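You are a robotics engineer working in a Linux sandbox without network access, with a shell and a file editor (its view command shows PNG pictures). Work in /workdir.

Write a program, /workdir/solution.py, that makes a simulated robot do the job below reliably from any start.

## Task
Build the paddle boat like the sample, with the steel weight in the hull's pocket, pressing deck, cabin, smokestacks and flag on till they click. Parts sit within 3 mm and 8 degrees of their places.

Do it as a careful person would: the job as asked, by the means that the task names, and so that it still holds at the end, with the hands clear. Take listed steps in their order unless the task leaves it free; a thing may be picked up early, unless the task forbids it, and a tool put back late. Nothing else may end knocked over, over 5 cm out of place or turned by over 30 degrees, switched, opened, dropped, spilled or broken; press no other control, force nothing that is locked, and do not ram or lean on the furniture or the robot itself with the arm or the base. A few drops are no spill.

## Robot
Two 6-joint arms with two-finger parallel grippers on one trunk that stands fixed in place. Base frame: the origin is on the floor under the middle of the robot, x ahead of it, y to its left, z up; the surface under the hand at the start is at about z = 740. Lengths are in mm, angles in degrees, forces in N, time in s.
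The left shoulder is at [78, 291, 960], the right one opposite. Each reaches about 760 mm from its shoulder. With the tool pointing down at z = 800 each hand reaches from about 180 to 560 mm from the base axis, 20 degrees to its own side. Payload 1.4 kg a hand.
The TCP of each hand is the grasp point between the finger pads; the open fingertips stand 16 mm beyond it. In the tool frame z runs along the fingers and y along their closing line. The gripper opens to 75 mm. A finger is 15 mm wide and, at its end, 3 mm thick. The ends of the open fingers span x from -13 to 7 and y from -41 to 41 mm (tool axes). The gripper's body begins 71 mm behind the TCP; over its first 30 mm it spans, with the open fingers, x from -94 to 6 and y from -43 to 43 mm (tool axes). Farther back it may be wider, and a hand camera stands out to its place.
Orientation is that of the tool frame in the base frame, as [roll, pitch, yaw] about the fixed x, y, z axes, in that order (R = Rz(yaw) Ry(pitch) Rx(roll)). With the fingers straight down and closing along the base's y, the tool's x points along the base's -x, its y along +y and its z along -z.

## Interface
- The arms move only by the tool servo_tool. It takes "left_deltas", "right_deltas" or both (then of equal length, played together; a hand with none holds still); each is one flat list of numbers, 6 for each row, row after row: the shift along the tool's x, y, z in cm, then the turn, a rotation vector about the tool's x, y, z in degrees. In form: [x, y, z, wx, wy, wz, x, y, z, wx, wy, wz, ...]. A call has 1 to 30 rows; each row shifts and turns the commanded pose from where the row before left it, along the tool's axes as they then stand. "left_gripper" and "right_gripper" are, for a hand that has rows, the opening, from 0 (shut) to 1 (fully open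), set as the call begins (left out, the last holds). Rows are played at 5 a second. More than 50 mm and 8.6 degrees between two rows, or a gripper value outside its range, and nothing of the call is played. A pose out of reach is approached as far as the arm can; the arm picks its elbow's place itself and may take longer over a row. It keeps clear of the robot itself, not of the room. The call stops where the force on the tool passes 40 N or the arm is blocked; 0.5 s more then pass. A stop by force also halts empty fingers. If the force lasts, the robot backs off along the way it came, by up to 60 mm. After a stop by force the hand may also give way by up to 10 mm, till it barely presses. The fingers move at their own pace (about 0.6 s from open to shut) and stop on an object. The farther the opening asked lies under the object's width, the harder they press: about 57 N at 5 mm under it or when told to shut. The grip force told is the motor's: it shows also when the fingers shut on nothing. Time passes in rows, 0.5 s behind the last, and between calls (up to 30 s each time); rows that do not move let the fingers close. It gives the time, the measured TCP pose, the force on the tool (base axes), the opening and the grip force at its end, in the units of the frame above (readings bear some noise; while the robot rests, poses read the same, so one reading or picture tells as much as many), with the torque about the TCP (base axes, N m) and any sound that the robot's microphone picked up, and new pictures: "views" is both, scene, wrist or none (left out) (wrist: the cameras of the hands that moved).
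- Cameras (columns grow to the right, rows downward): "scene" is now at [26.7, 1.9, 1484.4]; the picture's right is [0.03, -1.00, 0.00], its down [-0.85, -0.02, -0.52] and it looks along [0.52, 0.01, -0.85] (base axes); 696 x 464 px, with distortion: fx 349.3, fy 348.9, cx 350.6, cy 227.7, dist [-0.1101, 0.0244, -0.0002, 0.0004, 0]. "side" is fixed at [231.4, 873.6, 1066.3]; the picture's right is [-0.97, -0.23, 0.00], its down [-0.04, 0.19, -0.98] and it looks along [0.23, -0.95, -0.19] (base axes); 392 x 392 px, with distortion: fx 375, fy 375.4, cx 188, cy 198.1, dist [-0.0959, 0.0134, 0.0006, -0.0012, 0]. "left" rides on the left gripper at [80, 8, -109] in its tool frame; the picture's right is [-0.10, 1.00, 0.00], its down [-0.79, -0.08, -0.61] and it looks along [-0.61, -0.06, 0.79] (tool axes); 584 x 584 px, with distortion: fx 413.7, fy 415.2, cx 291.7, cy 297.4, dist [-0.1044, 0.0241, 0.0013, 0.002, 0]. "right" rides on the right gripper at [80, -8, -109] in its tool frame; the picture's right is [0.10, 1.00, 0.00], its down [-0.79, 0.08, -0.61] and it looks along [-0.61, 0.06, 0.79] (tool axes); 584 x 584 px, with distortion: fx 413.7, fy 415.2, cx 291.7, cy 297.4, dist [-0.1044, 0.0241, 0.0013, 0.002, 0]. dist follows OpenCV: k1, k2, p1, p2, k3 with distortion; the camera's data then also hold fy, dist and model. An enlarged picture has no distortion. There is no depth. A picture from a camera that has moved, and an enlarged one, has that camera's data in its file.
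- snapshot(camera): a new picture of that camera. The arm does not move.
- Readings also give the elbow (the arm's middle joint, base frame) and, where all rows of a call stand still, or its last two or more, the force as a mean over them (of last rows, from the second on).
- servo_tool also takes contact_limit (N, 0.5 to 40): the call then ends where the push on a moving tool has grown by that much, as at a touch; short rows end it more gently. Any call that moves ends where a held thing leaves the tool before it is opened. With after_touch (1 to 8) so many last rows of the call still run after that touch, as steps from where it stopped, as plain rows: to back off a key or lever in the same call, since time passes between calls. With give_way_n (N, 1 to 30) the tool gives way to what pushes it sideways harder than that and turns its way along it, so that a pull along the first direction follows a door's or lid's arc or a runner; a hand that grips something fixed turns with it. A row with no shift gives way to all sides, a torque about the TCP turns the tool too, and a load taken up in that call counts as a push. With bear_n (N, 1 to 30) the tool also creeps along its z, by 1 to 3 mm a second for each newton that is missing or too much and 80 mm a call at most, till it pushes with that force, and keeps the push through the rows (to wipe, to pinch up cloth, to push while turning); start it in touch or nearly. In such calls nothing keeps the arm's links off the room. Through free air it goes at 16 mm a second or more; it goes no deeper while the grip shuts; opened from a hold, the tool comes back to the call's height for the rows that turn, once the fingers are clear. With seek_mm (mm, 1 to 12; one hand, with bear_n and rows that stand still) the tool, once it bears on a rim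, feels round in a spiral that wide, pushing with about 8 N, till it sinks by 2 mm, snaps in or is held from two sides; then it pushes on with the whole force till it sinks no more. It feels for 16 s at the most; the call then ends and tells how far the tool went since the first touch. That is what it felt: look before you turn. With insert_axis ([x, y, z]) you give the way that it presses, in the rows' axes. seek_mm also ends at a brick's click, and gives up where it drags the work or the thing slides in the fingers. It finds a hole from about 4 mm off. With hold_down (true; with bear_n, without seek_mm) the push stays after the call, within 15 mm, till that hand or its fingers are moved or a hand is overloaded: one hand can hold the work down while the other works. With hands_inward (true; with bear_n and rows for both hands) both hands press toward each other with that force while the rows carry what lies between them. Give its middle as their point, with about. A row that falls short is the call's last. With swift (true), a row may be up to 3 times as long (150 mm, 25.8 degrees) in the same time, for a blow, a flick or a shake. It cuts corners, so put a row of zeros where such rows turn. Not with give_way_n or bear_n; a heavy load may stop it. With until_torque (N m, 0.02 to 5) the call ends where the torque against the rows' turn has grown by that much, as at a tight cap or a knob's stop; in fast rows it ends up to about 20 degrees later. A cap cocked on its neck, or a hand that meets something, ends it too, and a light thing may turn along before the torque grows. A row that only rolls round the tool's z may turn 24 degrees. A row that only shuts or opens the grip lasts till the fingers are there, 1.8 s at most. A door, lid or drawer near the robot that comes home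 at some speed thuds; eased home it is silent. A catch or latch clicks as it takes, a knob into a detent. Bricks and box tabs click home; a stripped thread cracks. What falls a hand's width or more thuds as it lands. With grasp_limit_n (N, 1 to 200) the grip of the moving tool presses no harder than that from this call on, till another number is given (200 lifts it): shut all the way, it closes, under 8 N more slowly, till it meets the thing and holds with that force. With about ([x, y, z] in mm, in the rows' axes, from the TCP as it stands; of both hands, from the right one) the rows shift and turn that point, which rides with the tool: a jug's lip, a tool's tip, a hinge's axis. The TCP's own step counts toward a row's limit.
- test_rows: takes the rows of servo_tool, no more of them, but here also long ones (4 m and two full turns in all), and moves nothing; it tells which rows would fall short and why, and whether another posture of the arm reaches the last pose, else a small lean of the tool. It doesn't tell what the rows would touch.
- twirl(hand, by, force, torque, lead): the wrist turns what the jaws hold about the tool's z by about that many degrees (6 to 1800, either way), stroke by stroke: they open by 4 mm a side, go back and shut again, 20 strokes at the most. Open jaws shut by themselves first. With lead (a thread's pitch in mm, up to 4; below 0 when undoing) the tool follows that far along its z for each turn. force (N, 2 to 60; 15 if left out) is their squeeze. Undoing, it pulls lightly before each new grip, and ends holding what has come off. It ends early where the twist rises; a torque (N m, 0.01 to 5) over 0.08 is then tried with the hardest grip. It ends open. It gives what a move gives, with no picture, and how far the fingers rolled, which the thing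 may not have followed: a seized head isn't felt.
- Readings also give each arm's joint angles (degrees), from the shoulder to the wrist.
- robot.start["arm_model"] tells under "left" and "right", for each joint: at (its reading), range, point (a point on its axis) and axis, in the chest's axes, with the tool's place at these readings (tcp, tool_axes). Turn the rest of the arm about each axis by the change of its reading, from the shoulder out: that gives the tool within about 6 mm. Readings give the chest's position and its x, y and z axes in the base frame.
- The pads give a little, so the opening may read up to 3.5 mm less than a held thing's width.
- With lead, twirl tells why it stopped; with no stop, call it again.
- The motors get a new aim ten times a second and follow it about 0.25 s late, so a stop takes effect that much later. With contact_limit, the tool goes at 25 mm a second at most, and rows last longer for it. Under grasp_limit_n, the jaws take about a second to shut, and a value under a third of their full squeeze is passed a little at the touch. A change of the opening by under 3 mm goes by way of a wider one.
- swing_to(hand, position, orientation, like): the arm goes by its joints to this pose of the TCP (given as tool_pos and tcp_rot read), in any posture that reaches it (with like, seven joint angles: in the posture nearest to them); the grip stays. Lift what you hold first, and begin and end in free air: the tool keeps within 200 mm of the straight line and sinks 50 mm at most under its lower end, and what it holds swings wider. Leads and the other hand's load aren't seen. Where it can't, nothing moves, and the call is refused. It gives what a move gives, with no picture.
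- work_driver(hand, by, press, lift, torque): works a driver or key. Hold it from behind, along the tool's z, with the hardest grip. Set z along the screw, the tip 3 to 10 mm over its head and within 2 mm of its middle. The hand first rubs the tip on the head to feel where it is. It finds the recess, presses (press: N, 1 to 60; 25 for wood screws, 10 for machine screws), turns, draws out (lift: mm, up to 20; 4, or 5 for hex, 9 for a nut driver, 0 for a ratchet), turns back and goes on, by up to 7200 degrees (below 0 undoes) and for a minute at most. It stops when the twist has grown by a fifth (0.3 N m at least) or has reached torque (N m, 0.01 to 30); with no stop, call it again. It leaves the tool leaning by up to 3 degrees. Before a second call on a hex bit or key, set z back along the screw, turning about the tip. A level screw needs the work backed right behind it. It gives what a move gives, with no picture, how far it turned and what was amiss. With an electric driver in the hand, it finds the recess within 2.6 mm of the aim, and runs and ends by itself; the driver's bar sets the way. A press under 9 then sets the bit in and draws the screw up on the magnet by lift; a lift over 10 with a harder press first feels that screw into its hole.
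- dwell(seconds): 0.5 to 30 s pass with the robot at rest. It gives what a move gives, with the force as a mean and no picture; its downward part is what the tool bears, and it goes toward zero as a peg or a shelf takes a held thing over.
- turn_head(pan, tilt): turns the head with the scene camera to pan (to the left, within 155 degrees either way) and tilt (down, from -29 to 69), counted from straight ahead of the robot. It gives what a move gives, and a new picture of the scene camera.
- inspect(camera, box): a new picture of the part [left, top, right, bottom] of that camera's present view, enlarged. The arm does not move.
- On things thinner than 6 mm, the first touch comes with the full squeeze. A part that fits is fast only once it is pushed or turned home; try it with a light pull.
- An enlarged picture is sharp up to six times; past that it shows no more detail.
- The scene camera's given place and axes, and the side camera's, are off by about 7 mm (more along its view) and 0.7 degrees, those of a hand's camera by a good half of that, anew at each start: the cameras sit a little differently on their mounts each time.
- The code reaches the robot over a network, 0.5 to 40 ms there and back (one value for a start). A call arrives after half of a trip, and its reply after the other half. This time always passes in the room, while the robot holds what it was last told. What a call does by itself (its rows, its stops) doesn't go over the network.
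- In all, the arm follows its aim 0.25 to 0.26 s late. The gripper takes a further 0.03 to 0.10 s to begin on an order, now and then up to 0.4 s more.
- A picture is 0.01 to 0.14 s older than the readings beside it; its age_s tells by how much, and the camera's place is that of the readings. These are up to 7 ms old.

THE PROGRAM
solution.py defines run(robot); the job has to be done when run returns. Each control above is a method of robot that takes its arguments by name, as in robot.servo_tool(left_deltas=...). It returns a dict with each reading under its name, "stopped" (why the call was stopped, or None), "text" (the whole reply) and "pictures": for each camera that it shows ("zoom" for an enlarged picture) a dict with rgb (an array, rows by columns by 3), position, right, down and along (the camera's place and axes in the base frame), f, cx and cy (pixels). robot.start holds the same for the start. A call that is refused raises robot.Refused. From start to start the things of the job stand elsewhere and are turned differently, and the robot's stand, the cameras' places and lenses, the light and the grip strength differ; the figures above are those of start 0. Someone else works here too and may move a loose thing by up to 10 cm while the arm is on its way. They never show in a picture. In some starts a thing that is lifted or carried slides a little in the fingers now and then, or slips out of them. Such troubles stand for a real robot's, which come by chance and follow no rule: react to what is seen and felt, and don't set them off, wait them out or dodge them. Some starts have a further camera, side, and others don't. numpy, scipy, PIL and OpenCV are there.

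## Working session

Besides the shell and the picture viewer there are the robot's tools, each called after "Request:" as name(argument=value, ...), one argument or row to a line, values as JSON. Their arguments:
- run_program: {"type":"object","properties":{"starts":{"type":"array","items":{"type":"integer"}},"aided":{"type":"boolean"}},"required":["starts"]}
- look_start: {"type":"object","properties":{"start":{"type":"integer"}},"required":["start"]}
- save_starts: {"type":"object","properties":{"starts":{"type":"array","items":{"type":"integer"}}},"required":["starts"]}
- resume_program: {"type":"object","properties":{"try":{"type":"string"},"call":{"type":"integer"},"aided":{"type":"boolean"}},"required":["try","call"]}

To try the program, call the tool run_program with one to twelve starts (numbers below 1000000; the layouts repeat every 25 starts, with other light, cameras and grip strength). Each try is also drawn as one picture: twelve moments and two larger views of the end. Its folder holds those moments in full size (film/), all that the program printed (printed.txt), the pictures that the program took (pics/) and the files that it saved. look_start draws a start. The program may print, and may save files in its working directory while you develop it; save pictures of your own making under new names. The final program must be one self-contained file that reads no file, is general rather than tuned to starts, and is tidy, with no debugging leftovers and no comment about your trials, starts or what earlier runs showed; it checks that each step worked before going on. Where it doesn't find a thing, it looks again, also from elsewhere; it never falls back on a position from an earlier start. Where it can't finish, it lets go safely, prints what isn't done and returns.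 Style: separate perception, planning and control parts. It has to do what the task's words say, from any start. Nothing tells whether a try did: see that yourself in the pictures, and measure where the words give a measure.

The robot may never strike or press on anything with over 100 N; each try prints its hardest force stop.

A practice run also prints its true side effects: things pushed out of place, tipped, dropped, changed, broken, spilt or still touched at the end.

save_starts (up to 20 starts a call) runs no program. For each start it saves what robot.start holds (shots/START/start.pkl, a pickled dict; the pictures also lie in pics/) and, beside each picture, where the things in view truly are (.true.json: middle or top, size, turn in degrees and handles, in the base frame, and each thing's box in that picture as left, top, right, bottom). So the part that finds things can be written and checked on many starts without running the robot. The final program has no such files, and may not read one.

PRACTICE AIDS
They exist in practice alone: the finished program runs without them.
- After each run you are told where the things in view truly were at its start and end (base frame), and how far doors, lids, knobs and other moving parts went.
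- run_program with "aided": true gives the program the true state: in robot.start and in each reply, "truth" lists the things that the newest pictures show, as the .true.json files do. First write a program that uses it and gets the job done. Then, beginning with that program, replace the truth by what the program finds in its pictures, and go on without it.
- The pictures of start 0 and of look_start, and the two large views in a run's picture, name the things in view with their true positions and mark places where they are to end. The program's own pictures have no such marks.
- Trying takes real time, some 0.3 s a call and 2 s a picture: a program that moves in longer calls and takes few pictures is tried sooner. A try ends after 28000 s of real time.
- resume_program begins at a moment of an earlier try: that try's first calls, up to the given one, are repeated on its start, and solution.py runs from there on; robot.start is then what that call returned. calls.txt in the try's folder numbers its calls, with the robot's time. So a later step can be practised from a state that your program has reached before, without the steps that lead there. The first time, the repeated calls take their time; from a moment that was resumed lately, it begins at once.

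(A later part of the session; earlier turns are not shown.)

View /workdir/runs/062_start369/film.png

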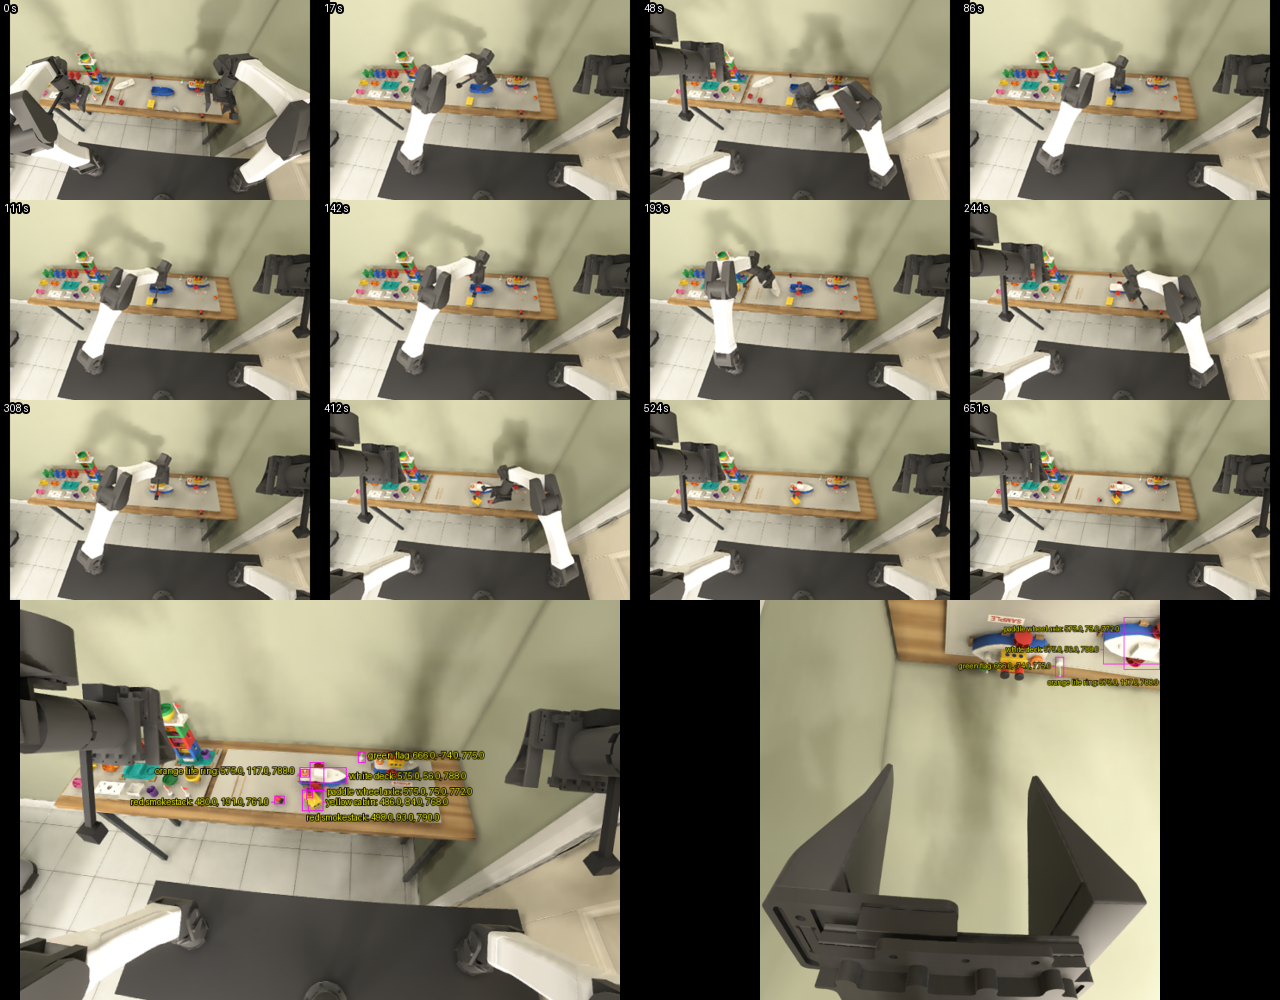

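```bash
cd /workdir/runs/062_start369; ls; ls pics | wc -l; head -c 600 calls.txt; echo; grep -n -i "click\|snap\|pop\|block\|thud" calls.txt | cut -c1-260 | head -30; cat /workdir/dev/devlog.py
```

```text
calls.txt
film
film.png
pics
printed.txt
solution.py
258
1 2.7 s servo_tool
2 3.4 s swing_to
3 5.8 s servo_tool
4 6.5 s swing_to
5 7.6 s turn_head
6 9.3 s turn_head
7 9.3 s inspect
8 9.4 s inspect
9 9.4 s inspect
10 9.5 s inspect
11 17.0 s servo_tool
12 17.1 s snapshot
13 22.7 s servo_tool
14 22.7 s snapshot
15 29.7 s servo_tool
16 31.3 s servo_tool
17 31.3 s snapshot
18 36.2 s servo_tool
19 40.8 s servo_tool
20 40.9 s snapshot
21 47.6 s servo_tool
22 47.6 s snapshot
23 54.9 s servo_tool
24 57.0 s servo_tool
25 57.1 s snapshot
26 65.8 s servo_tool
27 70.5 s servo_tool
28 70.5 s inspect
29 71.9 s servo_tool
30 72.0 s inspect
31 73.8 s servo_tool
32 7
12:12 17.1 s snapshot
14:14 22.7 s snapshot
17:17 31.3 s snapshot
20:20 40.9 s snapshot
22:22 47.6 s snapshot
25:25 57.1 s snapshot
229:229 378.0 s snapshot
252:252 421.6 s snapshot
295:295 489.9 s snapshot
300:300 505.2 s snapshot
346:346 585.9 s snapshot
350:350 593.3 s snapshot
import numpy as np, cv2, pickle, time, os, re
np.set_printoptions(precision=1,suppress=True,linewidth=220)
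DEV=dict(t=0.0,calls=0,truth=None,n=0,f=None,extra='')
def log(*a):
    s='%3d %5.0f '%(DEV['calls'],DEV['t'])+' '.join('%.2f'%x if isinstance(x,float) else str(x) for x in a)
    if os.path.basename(os.getcwd())=='workdir': print(s); return
    with open('log.txt','a') as f: f.write(s+'\n')
def log_reply(control,r):
    DEV['calls']+=1; DEV['t']=r.get('time_s',DEV['t'])
    if r.get('truth'): DEV['truth']=r['truth']
    extra=[l for l in r['text'].split('\n') if l and not any(l.startswith(p) for p in('left_','right_','time_s','chest','head pan','left joints','right joints','stops so far'))]
    if extra and control not in('inspect',): log('>>',' / '.join(extra)[:400])
def log_picture(tag,picture,matches,rot=True):
    from geom import apply
    DEV['n']+=1
    if os.path.basename(os.getcwd())=='workdir': return
    im=np.ascontiguousarray(picture.rgb[...,::-1]).copy()
    for m in matches:
        u=picture.project(apply(m.body.place,m.points)); w=m.residuals(1.5)[1] if hasattr(m,'ratings') else np.ones(len(u))
        for p,ww in zip(u,w): cv2.circle(im,tuple(int(v) for v in np.round(p*16)),14,(0,200,0) if ww>.1 else (255,0,255),-1,cv2.LINE_AA,4)
    cv2.imwrite('o%03d_%s.jpg'%(DEV['calls'],tag.replace(' ','_')),im[::-1,::-1] if rot else im)
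def dump(tag,obj):
    if os.path.basename(os.getcwd())!='workdir': pickle.dump(obj,open('d%03d_%s.pkl'%(DEV['calls'],tag.replace(' ','_')),'wb'))
import io
def _kinds():
    import models
    return {id(v):k for k,v in vars(models).items() if isinstance(v,(models.Kind,models.Shape))}
class _P(pickle.Pickler):
    def persistent_id(s,o):
        if type(o).__name__=='Rig': return 'RIG'
        if type(o).__name__ in('Kind','Shape'):
            if not hasattr(s,'k'): s.k=_kinds()
            return s.k.get(id(o))
class _U(pickle.Unpickler):
    rig=None
    def persistent_load(s,p):
        import models
        return s.rig if p=='RIG' else getattr(models,p)
def save_state(path,obj):
    with open(path,'wb') as f: _P(f).dump(obj)
def load_state(path,rig=None):
    with open(path,'rb') as f:
        u=_U(f);u.rig=rig;return u.load()
def _light(scene):
    import copy
    s=copy.copy(scene);s.boat=None;return s
def dump_view(data,arm,eyes,camera):
    if os.path.basename(os.getcwd())!='workdir' and DEV.get('views',True):
        save_state('v%03d.pkl'%DEV['calls'],dict(data=data,arm=arm,scene=_light(eyes.scene),white=eyes.white,camera=camera))
def checkpoint(b):
    if os.path.basename(os.getcwd())!='workdir':
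        e=dict(vars(b.eyes));e['scene']=_light(e['scene'])
        save_state('c%03d.pkl'%DEV['calls'],dict(arms=b.rig.arms,clicks=b.rig.clicks,eyes=e,b={k:v for k,v in vars(b).items() if k not in('rig','eyes')},calls=DEV['calls']))
        log('checkpoint cpu %.0f'%time.process_time())
def resume(b,path):
    d=load_state(path,b.rig);b.rig.arms=d['arms'];b.rig.clicks=d['clicks'];vars(b.eyes).update(d['eyes']);vars(b).update(d['b']);DEV['calls']=d['calls']
    b.eyes.scene.set_built(b.eyes.scene.built)
def log_survey(picture,scene):
    from fit import Edges
    for p in scene.loose: log('  found',p.kind.name,p.score,p.middle,'lean %.0f'%p.kind.lean(p.pose),'up %.1f'%p.pose[2,2])
    B=scene.bodies();log_picture('survey',picture,[Edges(picture,b,B) for b in B if len(b.shape.points)],rot=False)
```

```bash
cd /workdir/runs/062_start369; sed -n '225,330p' calls.txt | tr '\n' ';'; echo; ls pics | grep png | sed -n '75,130p' | tr '\n' ' '; cat /workdir/mont.py
```

```text
225 372.1 s servo_tool;226 372.2 s inspect;227 377.6 s servo_tool;228 377.6 s inspect;229 378.0 s snapshot;230 383.1 s servo_tool;231 383.9 s swing_to;232 390.2 s servo_tool;233 390.2 s inspect;234 392.0 s servo_tool;235 392.0 s inspect;236 394.3 s servo_tool;237 395.3 s servo_tool;238 396.2 s servo_tool;239 397.2 s servo_tool;240 398.3 s servo_tool;241 399.9 s servo_tool;242 405.4 s servo_tool;243 405.4 s inspect;244 407.0 s servo_tool;245 407.0 s inspect;246 410.6 s servo_tool;247 412.4 s servo_tool;248 414.5 s servo_tool;249 414.6 s inspect;250 421.3 s servo_tool;251 421.3 s inspect;252 421.6 s snapshot;253 422.2 s inspect;254 429.5 s servo_tool;255 433.9 s servo_tool;256 434.0 s inspect;257 435.4 s servo_tool;258 435.5 s inspect;259 437.3 s servo_tool;260 438.4 s servo_tool;261 440.0 s servo_tool;262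 445.5 s servo_tool;263 445.5 s inspect;264 447.1 s servo_tool;265 447.1 s inspect;266 449.7 s servo_tool;267 450.6 s servo_tool;268 452.8 s servo_tool;269 452.8 s inspect;270 458.5 s servo_tool;271 458.6 s inspect;272 460.2 s servo_tool;273 460.2 s inspect;274 462.3 s servo_tool;275 463.4 s servo_tool;276 465.0 s servo_tool;277 469.6 s servo_tool;278 469.7 s inspect;279 472.0 s servo_tool;280 472.0 s inspect;281 474.2 s servo_tool;282 474.3 s inspect;283 476.1 s servo_tool;284 477.0 s servo_tool;285 478.0 s servo_tool;286 478.9 s servo_tool;287 479.9 s servo_tool;288 481.1 s servo_tool;289 481.1 s inspect;290 482.4 s servo_tool;291 484.5 s servo_tool;292 484.6 s inspect;293 488.9 s servo_tool;294 488.9 s inspect;295 489.9 s snapshot;296 490.5 s inspect;297 491.2 s inspect;298 500.1 s servo_tool;299 505.2 s servo_tool;300 505.2 s snapshot;301 505.7 s inspect;302 506.9 s inspect;303 523.7 s servo_tool;304 528.0 s servo_tool;305 528.0 s inspect;306 530.0 s servo_tool;307 530.0 s inspect;308 532.1 s servo_tool;309 533.1 s servo_tool;310 534.6 s servo_tool;311 540.1 s servo_tool;312 540.1 s inspect;313 541.7 s servo_tool;314 541.7 s inspect;315 544.0 s servo_tool;316 545.0 s servo_tool;317 547.1 s servo_tool;318 547.2 s inspect;319 552.9 s servo_tool;320 552.9 s inspect;321 554.5 s servo_tool;322 554.6 s inspect;323 556.6 s servo_tool;324 557.6 s servo_tool;325 558.5 s servo_tool;326 559.5 s servo_tool;327 561.0 s servo_tool;328 565.5 s servo_tool;329 565.6 s inspect;330 568.1 s servo_tool;
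246_zoom.png 256_zoom.png 260_zoom.png 262_zoom.png 263_left.png 268_zoom.png 270_zoom.png 278_zoom.png 280_zoom.png 285_zoom.png 287_zoom.png 288_right.png 289_zoom.png 292_zoom.png 295_zoom.png 300_zoom.png 302_zoom.png 306_zoom.png 309_zoom.png 311_zoom.png 316_zoom.png 318_zoom.png 320_zoom.png 327_zoom.png 331_zoom.png 333_zoom.png 334_left.png 335_zoom.png 336_zoom.png 339_right.png 340_zoom.png 341_zoom.png 345_zoom.png 347_zoom.png 352_zoom.png 354_zoom.png 358_zoom.png 361_zoom.png 363_zoom.png 370_zoom.png 372_zoom.png 374_zoom.png 381_zoom.png 384_zoom.png 387_zoom.png 388_left.png 389_zoom.png 391_zoom.png 392_left.png 393_zoom.png 396_zoom.png 398_zoom.png 404_zoom.png 406_zoom.png 410_zoom.png import sys,cv2,numpy as np
out=sys.argv[1]; n=int(sys.argv[2]); S=int(sys.argv[3]); fs=sys.argv[4:]
ims=[]
for f in fs:
    rot=f.endswith('!'); f=f.rstrip('!')
    im=cv2.imread(f)
    if rot: im=im[::-1,::-1]
    k=S/max(im.shape[:2]); im=cv2.resize(im,None,fx=k,fy=k,interpolation=cv2.INTER_AREA if k<1 else cv2.INTER_CUBIC)
    c=np.zeros((S,S,3),np.uint8); c[:im.shape[0],:im.shape[1]]=im[:S,:S]
    cv2.putText(c,f.split('/')[-1][:-4],(4,14),0,0.5,(255,0,255),1); ims.append(c)
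while len(ims)%n: ims.append(np.zeros_like(ims[0]))
cv2.imwrite(out,np.vstack([np.hstack(ims[i:i+n]) for i in range(0,len(ims),n)]))
```

```bash
cd /workdir/runs/062_start369/pics; python /workdir/mont.py /workdir/v/a.png 5 300 $(for f in 285_zoom 287_zoom 288_right 289_zoom 295_zoom 300_zoom 302_zoom 306_zoom 309_zoom 311_zoom 316_zoom 318_zoom 320_zoom 327_zoom 331_zoom 333_zoom 334_left 335_zoom 336_zoom 339_right 340_zoom 341_zoom 345_zoom 352_zoom 354_zoom; do echo $f.png!; done)
```

```text
(no output)
```

View /workdir/v/a.png

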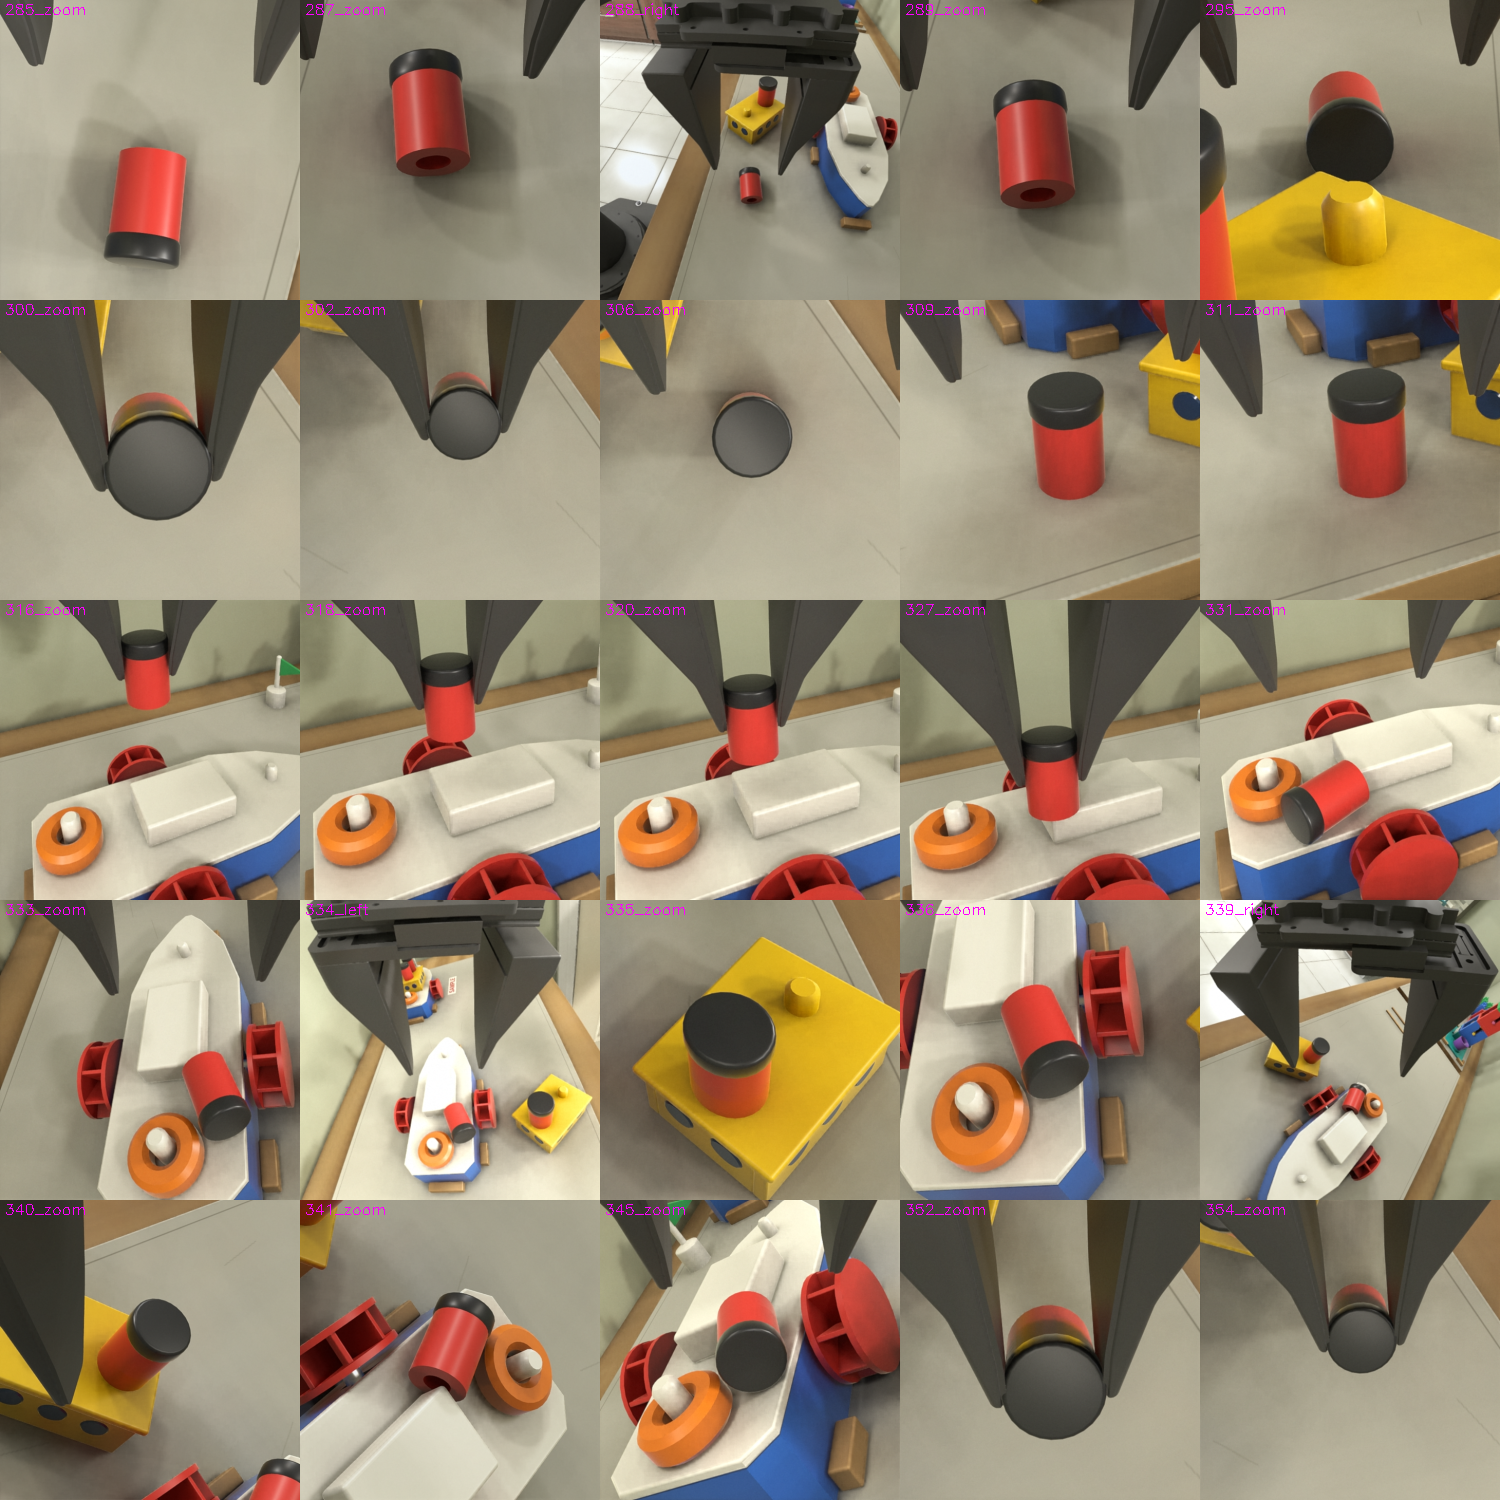

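```bash
cd /workdir/runs/062_start369/pics; ls | grep png | sed -n '60,84p' | tr '\n' ' '; python /workdir/mont.py /workdir/v/a.png 5 300 $(ls | grep png | sed -n '63,82p' | sed 's/$/!/'); sed -n '190,226p' ../calls.txt | tr '\n' ';'
```

```text
193_zoom.png 196_zoom.png 199_zoom.png 201_zoom.png 208_zoom.png 211_zoom.png 213_zoom.png 216_zoom.png 220_zoom.png 225_zoom.png 227_zoom.png 232_zoom.png 237_zoom.png 241_zoom.png 243_zoom.png 246_zoom.png 256_zoom.png 260_zoom.png 262_zoom.png 263_left.png 268_zoom.png 270_zoom.png 278_zoom.png 280_zoom.png 285_zoom.png 190 320.0 s servo_tool;191 322.2 s servo_tool;192 326.3 s servo_tool;193 326.3 s inspect;194 327.8 s servo_tool;195 327.8 s inspect;196 329.8 s servo_tool;197 330.9 s servo_tool;198 332.4 s servo_tool;199 338.1 s servo_tool;200 338.1 s inspect;201 340.2 s servo_tool;202 341.1 s servo_tool;203 342.1 s servo_tool;204 343.0 s servo_tool;205 343.1 s inspect;206 344.4 s servo_tool;207 345.4 s servo_tool;208 345.5 s inspect;209 347.5 s servo_tool;210 347.5 s inspect;211 349.1 s servo_tool;212 353.1 s servo_tool;213 353.1 s inspect;214 355.1 s servo_tool;215 356.3 s servo_tool;216 357.3 s servo_tool;217 358.2 s servo_tool;218 359.7 s servo_tool;219 361.3 s servo_tool;220 364.7 s servo_tool;221 366.3 s servo_tool;222 366.3 s inspect;223 369.1 s servo_tool;224 370.0 s servo_tool;225 372.1 s servo_tool;226 372.2 s inspect;
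```

View /workdir/v/a.png

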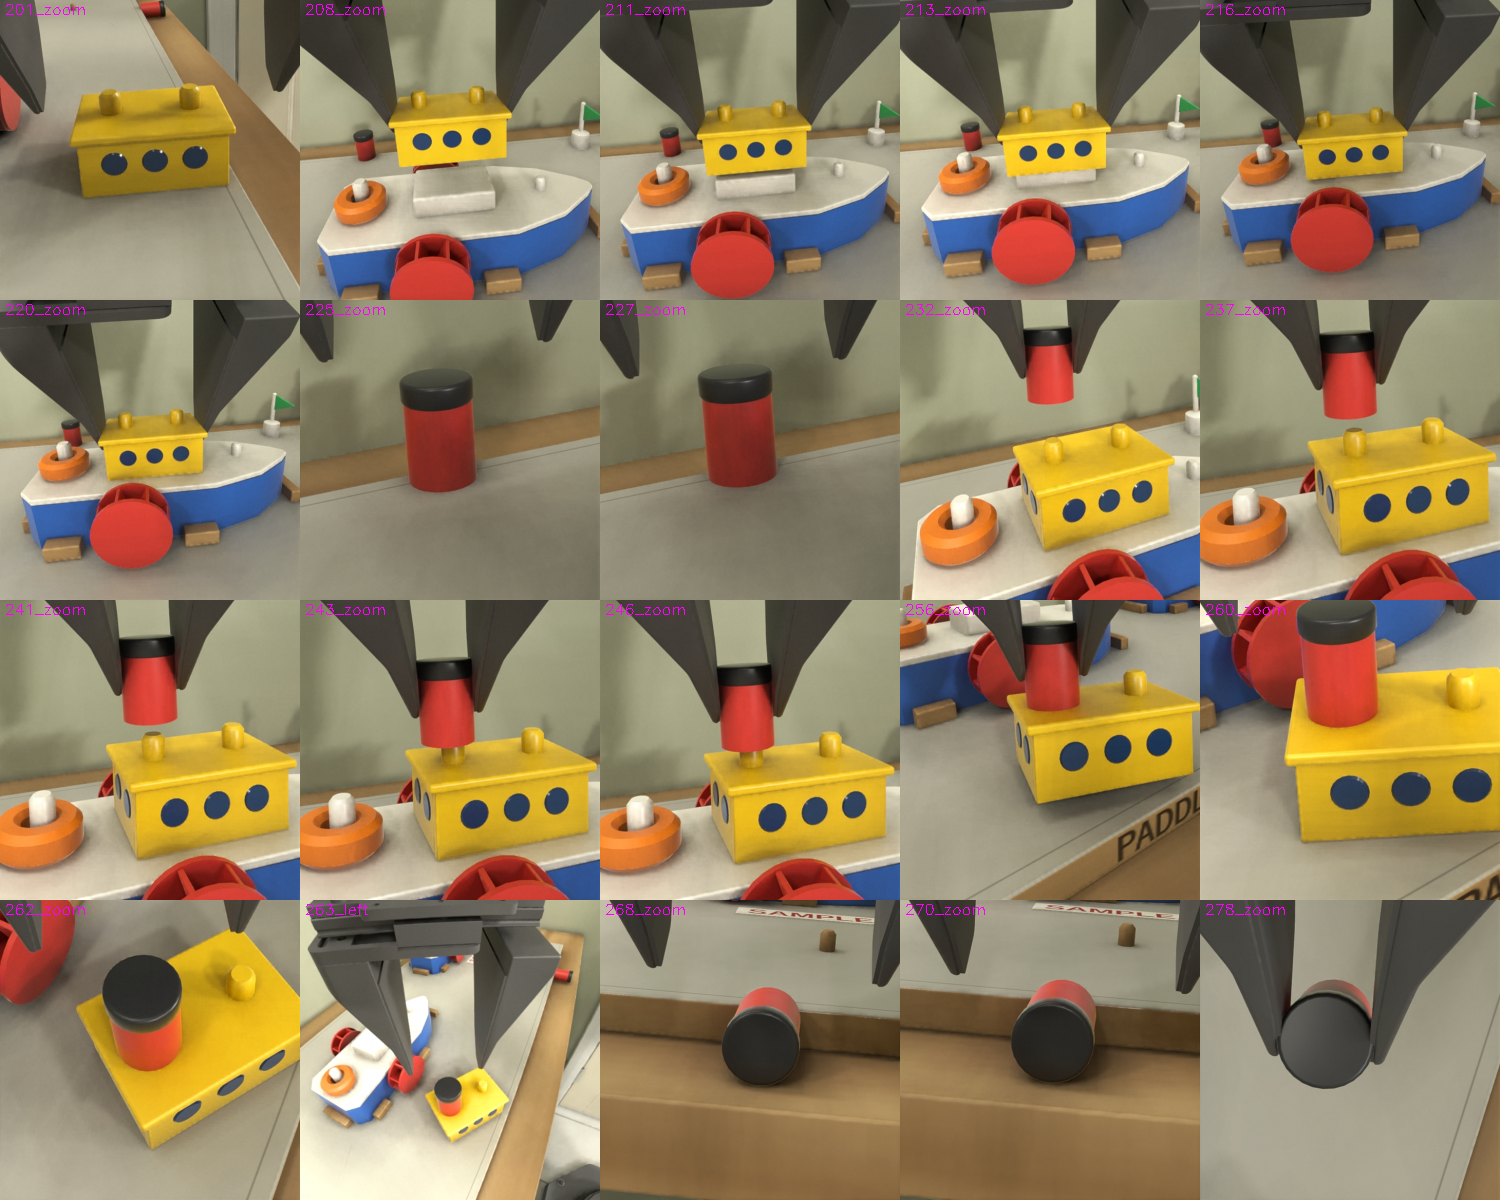

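```bash
cd /workdir; cat > solution.py <<'E'
def run(robot):
    print(robot.start["text"])
E
```

```text
(no output)
```

Request:
resume_program(
  try="062_start369",
  call=217,
)

```text
start 369: the program ran to its end; ended at 358 s after 0 calls; force stops 0; side effects: boat stack is still touched; picture: runs/063_start369/film.png
truly, at the start (base frame, mm): steel weight middle [448.0, -39.0, 757.0], turned -125.0 degrees; paddle wheel axle middle [473.0, 351.0, 770.0], turned -19.0 degrees; orange life ring middle [540.0, -305.0, 757.0], turned -99.0 degrees; white deck middle [617.0, 341.0, 764.0], turned 123.0 degrees; yellow cabin middle [469.0, 122.0, 768.0], turned 175.0 degrees; red smokestack middle [689.0, 146.0, 765.0], turned 142.0 degrees; red smokestack middle [426.0, -202.0, 749.0], turned -92.0 degrees; green flag middle [666.0, -74.0, 775.0], turned -153.0 degrees; red pennant middle [470.0, 495.0, 782.0], turned -90.0 degrees; red pennant middle [470.0, 558.0, 782.0], turned -90.0 degrees; yellow hopper middle [540.0, 498.0, 773.0], turned -90.0 degrees; purple pail middle [472.0, 632.0, 766.0], turned -90.0 degrees; green sieve middle [532.0, 593.0, 760.0], turned -90.0 degrees; sample boat middle [645.0, -193.0, 793.0], turned -90.0 degrees; white catch pan middle [480.0, 705.0, 760.0], turned -2.0 degrees; sample mill middle [643.0, 539.0, 878.0], turned -90.0 degrees
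truly, at the end (base frame, mm): steel weight middle [574.0, 76.0, 762.0], turned -90.0 degrees; paddle wheel axle middle [574.0, 76.0, 772.0], turned -92.0 degrees; orange life ring middle [574.0, 117.0, 788.0], turned -40.0 degrees; white deck middle [574.0, 57.0, 788.0], turned -90.0 degrees; yellow cabin middle [574.0, 64.0, 799.0], turned -90.0 degrees; red smokestack middle [573.0, 79.0, 821.0], turned 142.0 degrees; red smokestack middle [426.0, -202.0, 749.0], turned -92.0 degrees; green flag middle [666.0, -74.0, 775.0], turned -153.0 degrees; blue hull middle [574.0, 57.0, 766.0], turned -90.0 degrees; boat work board middle [567.0, 50.0, 750.0], turned -90.0 degrees; sample boat middle [645.0, -193.0, 793.0], turned -90.0 degrees; yellow hopper middle [540.0, 498.0, 773.0], turned -90.0 degrees; red pennant middle [470.0, 495.0, 782.0], turned -90.0 degrees
time_s: 358.2
left_tool_pos: [572.2, 89.6, 816.4]
left_tcp_rot: [-177.9, 43.6, 166.0]
left_contact_force: [0.2, 0.0, 5.1]
left_torque: [-0.01, -0.09, 0.02]
left_opening: 17.6
left_finger_force: 53.1
left_joint angles: [23.0, 44.1, 0.0, 90.5, 1.9, 94.1, 6.5]
left_elbow: [246.9, 220.1, 1150.0]
right_tool_pos: [289.2, -301.9, 1171.1]
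right_tcp_rot: [-179.6, 40.0, -179.9]
right_contact_force: [0.1, -0.3, 1.0]
right_torque: [-0.04, -0.02, -0.03]
right_opening: 52.4
right_finger_force: 0.1
right_joint angles: [-0.3, -20.5, 0.0, 80.0, 80.5, 90.1, -0.3]
right_elbow: [-12.0, -300.1, 1207.2]
left joints allow a turn about the tool's z of: [120.0, -110.0]
chest position: [-0.2, 0.1, 959.9]
chest axes: [[1.0, 0.0, 0.0], [0.0, 1.0, 0.0], [0.0, 0.0, 1.0]]
head pan, tilt: [3.9, 57.0]
heard: snap, pop
```

```bash
cd /workdir; cp /tmp/final_v4.py solution.py; grep -l "was blocked" runs/0[45]*/log.txt runs/060*/log.txt | wc -l; for f in $(grep -l "was blocked" runs/0[45]*/log.txt runs/060*/log.txt); do echo "== $f"; grep -v "nudge\|checkpoint" $f | grep -B7 -A2 ">>.*was blocked" | cut -c1-200; done | head -150
```

```text
2
== runs/056_start294/log.txt
133   217 lowered [-2.9 -2.4 -3.2 -0.5  0.6 -0.1] [ 4.7 -3.8  0. ]
134   218 pushed 3.00 [-2.5 -1.8 -2.4 -0.4  0.6 -0.1] [ 3.6 -1.2  3.7]
135   219 pushed 5.00 [-2.3 -1.5 -2.2 -0.3  0.5 -0.1] [-4.9  3.2  4.3]
136   220 pushed 7.00 [-2.2 -0.8 -1.5 -0.2  0.6 -0.3] [-1.5  0.2  6.2]
138   225 pushed 9.00 [-2.7 -0.4 -0.9 -0.   0.8 -0.3] [-2.2  1.4  9.7]
140   230 pushed 12.00 [-2.5  0.9 -0.3  0.3  0.7 -0.2] [-1.1  0.8 11.3]
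142   235 pushed 15.00 [-1.8  2.2  1.1  0.5  0.6 -0.2] [ 1.2 -1.5 14.9]
144   240 >> stopped in row 2 (left hand): the arm was blocked; the commanded pose is now the measured one
144   240 SETBACK Setback('stopped in row 2 (left hand): the arm was blocked; the commanded pose is now the measured one') 
145   242 route 3 32.00
== runs/060_start342/log.txt
567   721   camera [ 0.5 -0.6 -0.5  0.1  0.1 -0.1]
567   721 sunk 1.30 [0. 0.] [-1.   0.6  0.7 -3.5 -1.5  0.7] [1.3 0.5 1.5]
568   723 lowered [ 3.9 -8.7 -7.9 -1.2 -0.6 -0.2] [9.9 3.8 0.7]
569   724 pushed 3.00 [ 3.7 -7.1 -7.  -0.9 -0.5 -0.2] [4.1 2.4 3.5]
570   725 pushed 5.00 [ 3.5 -6.9 -5.7 -0.9 -0.4 -0.2] [7.4 3.8 7. ]
571   726 pushed 7.00 [ 3.3 -6.5 -5.4 -0.8 -0.3 -0.1] [1.9 1.  7.2]
573   731 pushed 9.00 [ 2.6 -5.  -3.9 -0.5 -0.1 -0.1] [-6.3 -3.2  6.6]
575   736 >> stopped in row 2 (right hand): the arm was blocked; the commanded pose is now the measured one
575   736 SETBACK Setback('stopped in row 2 (right hand): the arm was blocked; the commanded pose is now the measured one') 
576   738 route 3 32.00
```

```bash
cd /workdir; grep -c "heard:.*pop" runs/0[345]*/log.txt runs/060*/log.txt | grep -v ":0"; for f in $(grep -l "heard:.*pop" runs/04[5-9]*/log.txt runs/05*/log.txt runs/060*/log.txt); do echo "== $f"; grep "PLAN\|SETBACK\|heard\|pushed\|lowered\|RESULT" $f | grep -B4 -A16 "heard:.*pop" | cut -c1-150; done | head -120; grep -n -A12 "^def started\|    def loosen\|    def clicks\|    def open_steps" dev/scene.py dev/plan.py | cut -d- -f3- | head -70; grep -n -A28 "    def review" dev/eyes.py
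```

```text
runs/030_start213/log.txt:1
runs/030_start215/log.txt:1
runs/030_start216/log.txt:1
runs/031_start213/log.txt:1
runs/032_start213/log.txt:1
runs/037_start238/log.txt:1
runs/041_start238/log.txt:3
runs/042_start238/log.txt:1
runs/051_start279/log.txt:1
runs/054_start315/log.txt:1
runs/058_start321/log.txt:1
runs/060_start352/log.txt:1
== runs/051_start279/log.txt
192   321 lowered [-0.8 -1.2  0.2 -0.1  0.  -0.1] [ 4.7 -1.4  0.2]
196   325 PLAN smokestack right 3.51 final True w 19 43.00 43.00 [322.1 -61.8  13.5] tilt [40. 40.]
217   362 >> heard: snap
218   364 lowered [ 0.5 -0.6 -0.7  0.   0.1  0. ] [10.   6.1  2. ]
221   367 >> heard: pop
223   369 RESULT smokestack [-0.4  0.2  0.1] 1.31 clicked False
223   369 PLAN smokestack left 3.75 final True w 19 43.00 43.00 [ 8.   0.  67.6] tilt [35. 35.]
236   391 lowered [-0.3  0.1 -0.3  0.1  0.2  0. ] [-7.2  3.2  0.6]
237   392 pushed 3.00 [-0.   0.3  0.8  0.3  0.1 -0.1] [-6.1  2.   1.9]
238   392 pushed 5.00 [ 0.2  0.5  1.   0.4 -0.1 -0.1] [-3.7  2.3  4.2]
239   393 pushed 7.00 [ 0.4  0.9  1.9  0.5 -0.1 -0.1] [-6.7  3.3  6.7]
240   394 pushed 9.00 [ 0.7  0.9  2.2  0.5 -0.2 -0.2] [0.3 0.5 8.2]
245   399 RESULT smokestack [ 0.4  0.5 -0.1] 1.03 clicked False
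245   399 PLAN smokestack left 2.42 final True w 19 43.00 43.00 [-22.    0.   67.6] tilt [35. 35.]
253   410 lowered [-0.6  0.1 -0.8  0.2  0.2  0. ] [-6.9  2.4 -0.1]
254   410 pushed 3.00 [-0.3  0.6 -0.3  0.4  0.1 -0.1] [-3.1  0.8  1.8]
255   411 pushed 5.00 [-0.2  0.9  0.7  0.5  0.1 -0.2] [-1.8  0.7  5.1]
256   412 pushed 7.00 [ 0.1  1.2  1.6  0.6  0.  -0.2] [-3.6  2.5  6. ]
257   413 pushed 9.00 [ 0.3  1.6  2.   0.7 -0.  -0.2] [-4.2  1.9  7.7]
262   418 RESULT smokestack [ 0.3 -0.   0.2] 1.07 clicked False
262   418 PLAN cabin left 3.63 final True w 56 75.00 75.00 [-7.   0.  46.3] tilt [35. 35.]
== runs/054_start315/log.txt
197   304 PLAN smokestack right 0.04 final True w 19 43.00 43.00 [   2.6 -121.1   13.5] tilt [4.8 5. ]
217   331 >> heard: snap
217   331 lowered [ 0.2 -0.5 -1.4 -0.2 -0.1  0.2] [ 4.5 -0.7 -0.7]
221   336 PLAN smokestack right 0.07 final True w 19 43.00 43.00 [ 225.  -112.2   13.5] tilt [0. 0.]
242   364 >> heard: snap, pop
242   364 lowered [ 0.6 -0.3  0.7 -0.3 -0.3 -0.2] [ 6.  -0.7  2.1]
243   365 pushed 3.00 [ 0.3 -0.   0.9 -0.2 -0.3 -0.2] [5.  0.7 3.6]
244   366 pushed 5.00 [ 0.3  0.2  1.5 -0.1 -0.3 -0.2] [-0.4  1.1  4.8]
245   367 pushed 7.00 [ 0.2  0.3  1.7 -0.1 -0.3 -0.2] [-1.1 -0.7  6.8]
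246   368 pushed 9.00 [-0.1  0.6  2.3  0.  -0.3 -0.2] [-2.   1.3  8.5]
251   373 RESULT smokestack [ 0.   0.  -0.3] 0.89 clicked False
251   373 PLAN smokestack right 0.12 final True w 19 43.00 43.00 [ 8.   0.  67.6] tilt [5. 5.]
258   381 lowered [-0.   0.9 -0.3  0.1 -0.  -0. ] [ 6.  -0.5  1.5]
259   382 pushed 3.00 [-0.1  1.  -0.1  0.1 -0.  -0. ] [ 2.7 -0.3  4.5]
260   383 pushed 5.00 [-0.5  1.   0.2  0.1  0.  -0. ] [-2.9 -0.3  6. ]
261   384 pushed 7.00 [-0.6  1.2  0.7  0.2  0.   0. ] [ 1.6 -0.3  6.7]
262   385 pushed 9.00 [-0.7  1.3  1.2  0.2  0.1  0. ] [ 2.7 -0.3  9. ]
267   390 RESULT smokestack [ 0.3 -0.2  0.1] 0.53 clicked False
267   390 PLAN smokestack right 0.14 final True w 19 43.00 43.00 [-22.    0.   67.6] tilt [5. 5.]
275   400 lowered [ 0.2 -0.  -0.1  0.1 -0.3 -0.3] [-3.5  0.1  1.4]
276   401 pushed 3.00 [ 0.1  0.   0.3  0.1 -0.3 -0.3] [3.2 0.9 4.1]
== runs/058_start321/log.txt
212   323 pushed 3.00 [ 0.8 -0.  -0.3 -0.1 -0.3 -0. ] [ 2.1 -1.5  1.5]
213   324 >> heard: snap
213   324 pushed 5.00 [ 0.6 -0.   0.2 -0.1 -0.3  0. ] [-4.1  3.6  3.7]
217   328 PLAN smokestack right 1.88 final True w 19 43.00 43.00 [ -4.4 -86.7  13.5] tilt [30. 30.]
234   355 >> heard: snap, pop
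234   355 lowered [ 0.9 -1.1  0.2 -0.2 -0.1  0.1] [4.  2.3 4.3]
235   356 pushed 3.00 [ 0.5 -0.1  1.6 -0.5 -0.3  0.1] [-5.8 -3.7  1.1]
236   357 pushed 5.00 [ 0.7  0.1  1.7 -0.4 -0.3  0. ] [1.8 1.7 3.5]
237   358 pushed 7.00 [ 0.8  0.3  1.9 -0.4 -0.2  0. ] [1.2 0.9 6.1]
238   359 pushed 9.00 [ 0.5  1.   2.8 -0.2 -0.1  0. ] [-0.9 -1.6  7. ]
243   363 RESULT smokestack [-0.1  0.   0.2] 0.59 clicked False
243   363 PLAN smokestack right 2.08 final True w 19 43.00 43.00 [-22.    0.   67.6] tilt [35. 35.]
250   371 lowered [ 0.6 -0.8 -0.2 -0.6 -0.4 -0. ] [-4.6 -2.5  1.3]
251   372 pushed 3.00 [ 0.4 -0.5  0.2 -0.5 -0.3 -0. ] [ 1.3 -0.5  2.1]
252   373 pushed 5.00 [ 0.2 -0.1  1.2 -0.4 -0.2 -0. ] [2.  0.7 4.3]
253   374 pushed 7.00 [ 0.2  0.4  1.7 -0.3 -0.2 -0.1] [ 0.2 -0.5  5.9]
254   375 pushed 9.00 [-0.3  1.6  2.9  0.   0.  -0.1] [-3.  -1.9  6.9]
259   379 RESULT smokestack [-0.2  0.3  0.1] 0.89 clicked False
259   379 PLAN cabin right 3.51 final True w 56 75.00 75.00 [-7.   0.  46.3] tilt [35. 35.]
266   395 lowered [ 0.6 -0.5  0.1 -0.6 -0.2 -0. ] [-5.5 -3.3  1.3]
267   396 >> heard: snap
== runs/060_start352/log.txt
182   285 PLAN smokestack right 0.03 final True w 19 43.00 43.00 [ 18.4 -64.   13.5] tilt [0.2 0. ]
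197   307 >> heard: snap
197   307 lowered [ 0.1  0.2 -0.4  0.1  0.1 -0.1] [4.8 0.3 0.2]
224   359 PLAN smokestack right 0.06 final True w 19 43.00 43.00 [311.4 -13.2  13.5] tilt [0.9 0. ]
247   409 >> heard: snap, pop
247   409 lowered [ 0.2  0.   0.8 -0.3 -0.  -0.4] [3.  0.6 4.1]
248   410 pushed 3.00 [ 0.3  0.   0.8 -0.3 -0.  -0.4] [2.6 1.7 2.7]
249   411 pushed 5.00 [ 0.6  0.1  0.8 -0.3 -0.1 -0.4] [2.1 1.4 4.1]
250   412 pushed 7.00 [ 0.6  0.1  0.9 -0.2 -0.1 -0.4] [1.1 0.6 6.6]
251   413 pushed 9.00 [ 0.4  0.3  1.  -0.2 -0.1 -0.4] [3.3 0.9 8.7]
256   417 RESULT smokestack [-0.1 -0.2 -0.7] 1.22 clicked False
256   417 PLAN smokestack right 0.09 final True w 19 43.00 43.00 [ 8.   0.  67.6] tilt [5. 5.]
264   426 lowered [ 0.   0.3 -0.2 -0.  -0.1 -0. ] [-2.4 -0.3  3.8]
265   426 pushed 3.00 [ 0.1  0.3  0.1 -0.  -0.1 -0. ] [ 2.4 -0.3  2. ]
266   427 pushed 5.00 [ 0.3  0.2  0.3 -0.1 -0.1 -0. ] [-2.4 -0.3  2.7]
267   428 pushed 7.00 [ 0.1  0.3  1.  -0.1 -0.2 -0. ] [-0.6 -0.9  5.2]
268   429 pushed 9.00 [ 0.2  0.3  1.  -0.1 -0.2 -0. ] [2.3 0.3 7.2]
273   434 RESULT smokestack [-0.1  0.1 -0.4] 0.51 clicked False
273   434 PLAN smokestack right 0.01 final True w 19 43.00 43.00 [-22.    0.   67.6] tilt [0. 0.]
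281   444 lowered [ 0.2 -0.  -0.4 -0.1 -0.   0. ] [-1.6 -1.5  2.9]
282   445 pushed 3.00 [ 0.3 -0.1 -0.4 -0.1 -0.   0. ] [-1.4 -0.6  3. ]
dev/scene.py:54:def started(part, seat):
    """Whether a part lies in the fit of a seat, so that it need not be lifted."""
    aside, above, angle = seat_error(part.kind, part.pose, seat)
    if part.kind is FLAG:
        angle = FLAG.lean(part.pose)    # it can still be turned on its peg
    depth = min(part.kind.lead - part.kind.bite, 10.0 if part.kind.clicks else 3.0)
    return part.kind is not WEIGHT and aside < (4.5 if part.kind is AXLE else 2.2) and above < depth and angle < 5.0


class Part:
    def __init__(self, kind, pose, score=0.0):
        self.kind, self.pose, self.score = kind, pose, score
        self.plain = False          # whether a hand's camera has had a plain view of it

dev/scene.py:88:    def loosen(self, seated):
        """Makes the boat's part in a seat count as loose again; returns that seat."""
        self.set_built(part for part in self.built if gap(part.pose, seated.pose)[0] > 1.0)
        self.loose.append(Part(seated.kind, seated.pose))
        return seated.pose

dev/scene.py:94:    def open_steps(self):
        return [(kind, seat) for kind, seat in BUILD_ORDER
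                if not any(part.kind is kind and gap(part.pose, seat)[0] < 8.0 for part in self.built)]

    def when_due(self, kind):
        """The scene with the boat as it will be when the last part of a kind is due, and that part's seat."""
        step = max(k for k, (other, _) in enumerate(BUILD_ORDER) if other is kind)
        later = copy(self)
        later.set_built(Part(*earlier) for earlier in BUILD_ORDER[:step])
        return later, BUILD_ORDER[step][1]

dev/scene.py:105:    def clicks(self):
        return sum(part.kind.clicks for part in self.built)

    def levels(self):
        """The heights on the boat at which a dropped part can come to lie."""
        kinds = [part.kind for part in self.built]
        return (DECK_TOP, ROOF_TOP if CABIN in kinds else DECK_TOP + 11.7) if DECK in kinds else (5.0, HULL.high[2])

    def lacking(self, kind):
        """How many parts of a kind are not accounted for."""
        return sum(k is kind for k, _ in BUILD_ORDER) - sum(part.kind is kind for part in self.loose + self.built)

    def bodies(self, without=None, matched=False):
118:    def review(self):
119-        """Looks at the boat with the head. A part that a later step has shifted in its loose fit counts as loose again."""
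120-        scene = self.scene
121-        picture, _ = self.head_picture(scene.base, scene.boat)
122-        for kind, seat in BUILD_ORDER:
123-            if kind in (AXLE, RING):
124-                part = next(part for part in scene.built if part.kind is kind)
125-                scene.set_built(other for other in scene.built if other is not part)
126-                finder = Finder(picture, scene.bodies())
127-                seen = finder.fit(kind, part.pose, SEATED)
128-                if kind is AXLE:
129-                    seen.pose = shift(*AXLE_NEARER * unit(scene.base[:3, 3] * [-1, -1, 0])) @ seen.pose
130-                log("REVIEW", kind.name, seen.score, seen.pose[:3, 3] - seat[:3, 3])  # dev
131-                log_picture("review", picture, finder.matches, False)  # dev
132-                if seen.score > HELD_SURE and np.hypot(*seat_error(kind, seen.pose, seat)[:2]) < 2.1:
133-                    scene.set_built(scene.built + [part])
134-                else:
135-                    scene.loose.append(seen)
136-
137-    def hand_bodies(self, arm, camera, matched=False):
138-        tool = [camera, inverse(arm.model.mount)]
139-        return ([Body(shape, tool + [shift(y=side * arm.opening / 2)], matched) for side, shape in FINGERS.items()]
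140-                + [Body(CARRIAGE, tool, False)])
141-
142-    def hand_picture(self, arm, focus=None):
143-        """A picture from a hand's camera, enlarged on some points or whole, and that camera's pose to be fitted."""
144-        expected, covariance, _ = arm.model.expect(arm.angles)
145-        camera = Pose(expected, covariance)
146-        camera.M = arm.bias @ expected
```

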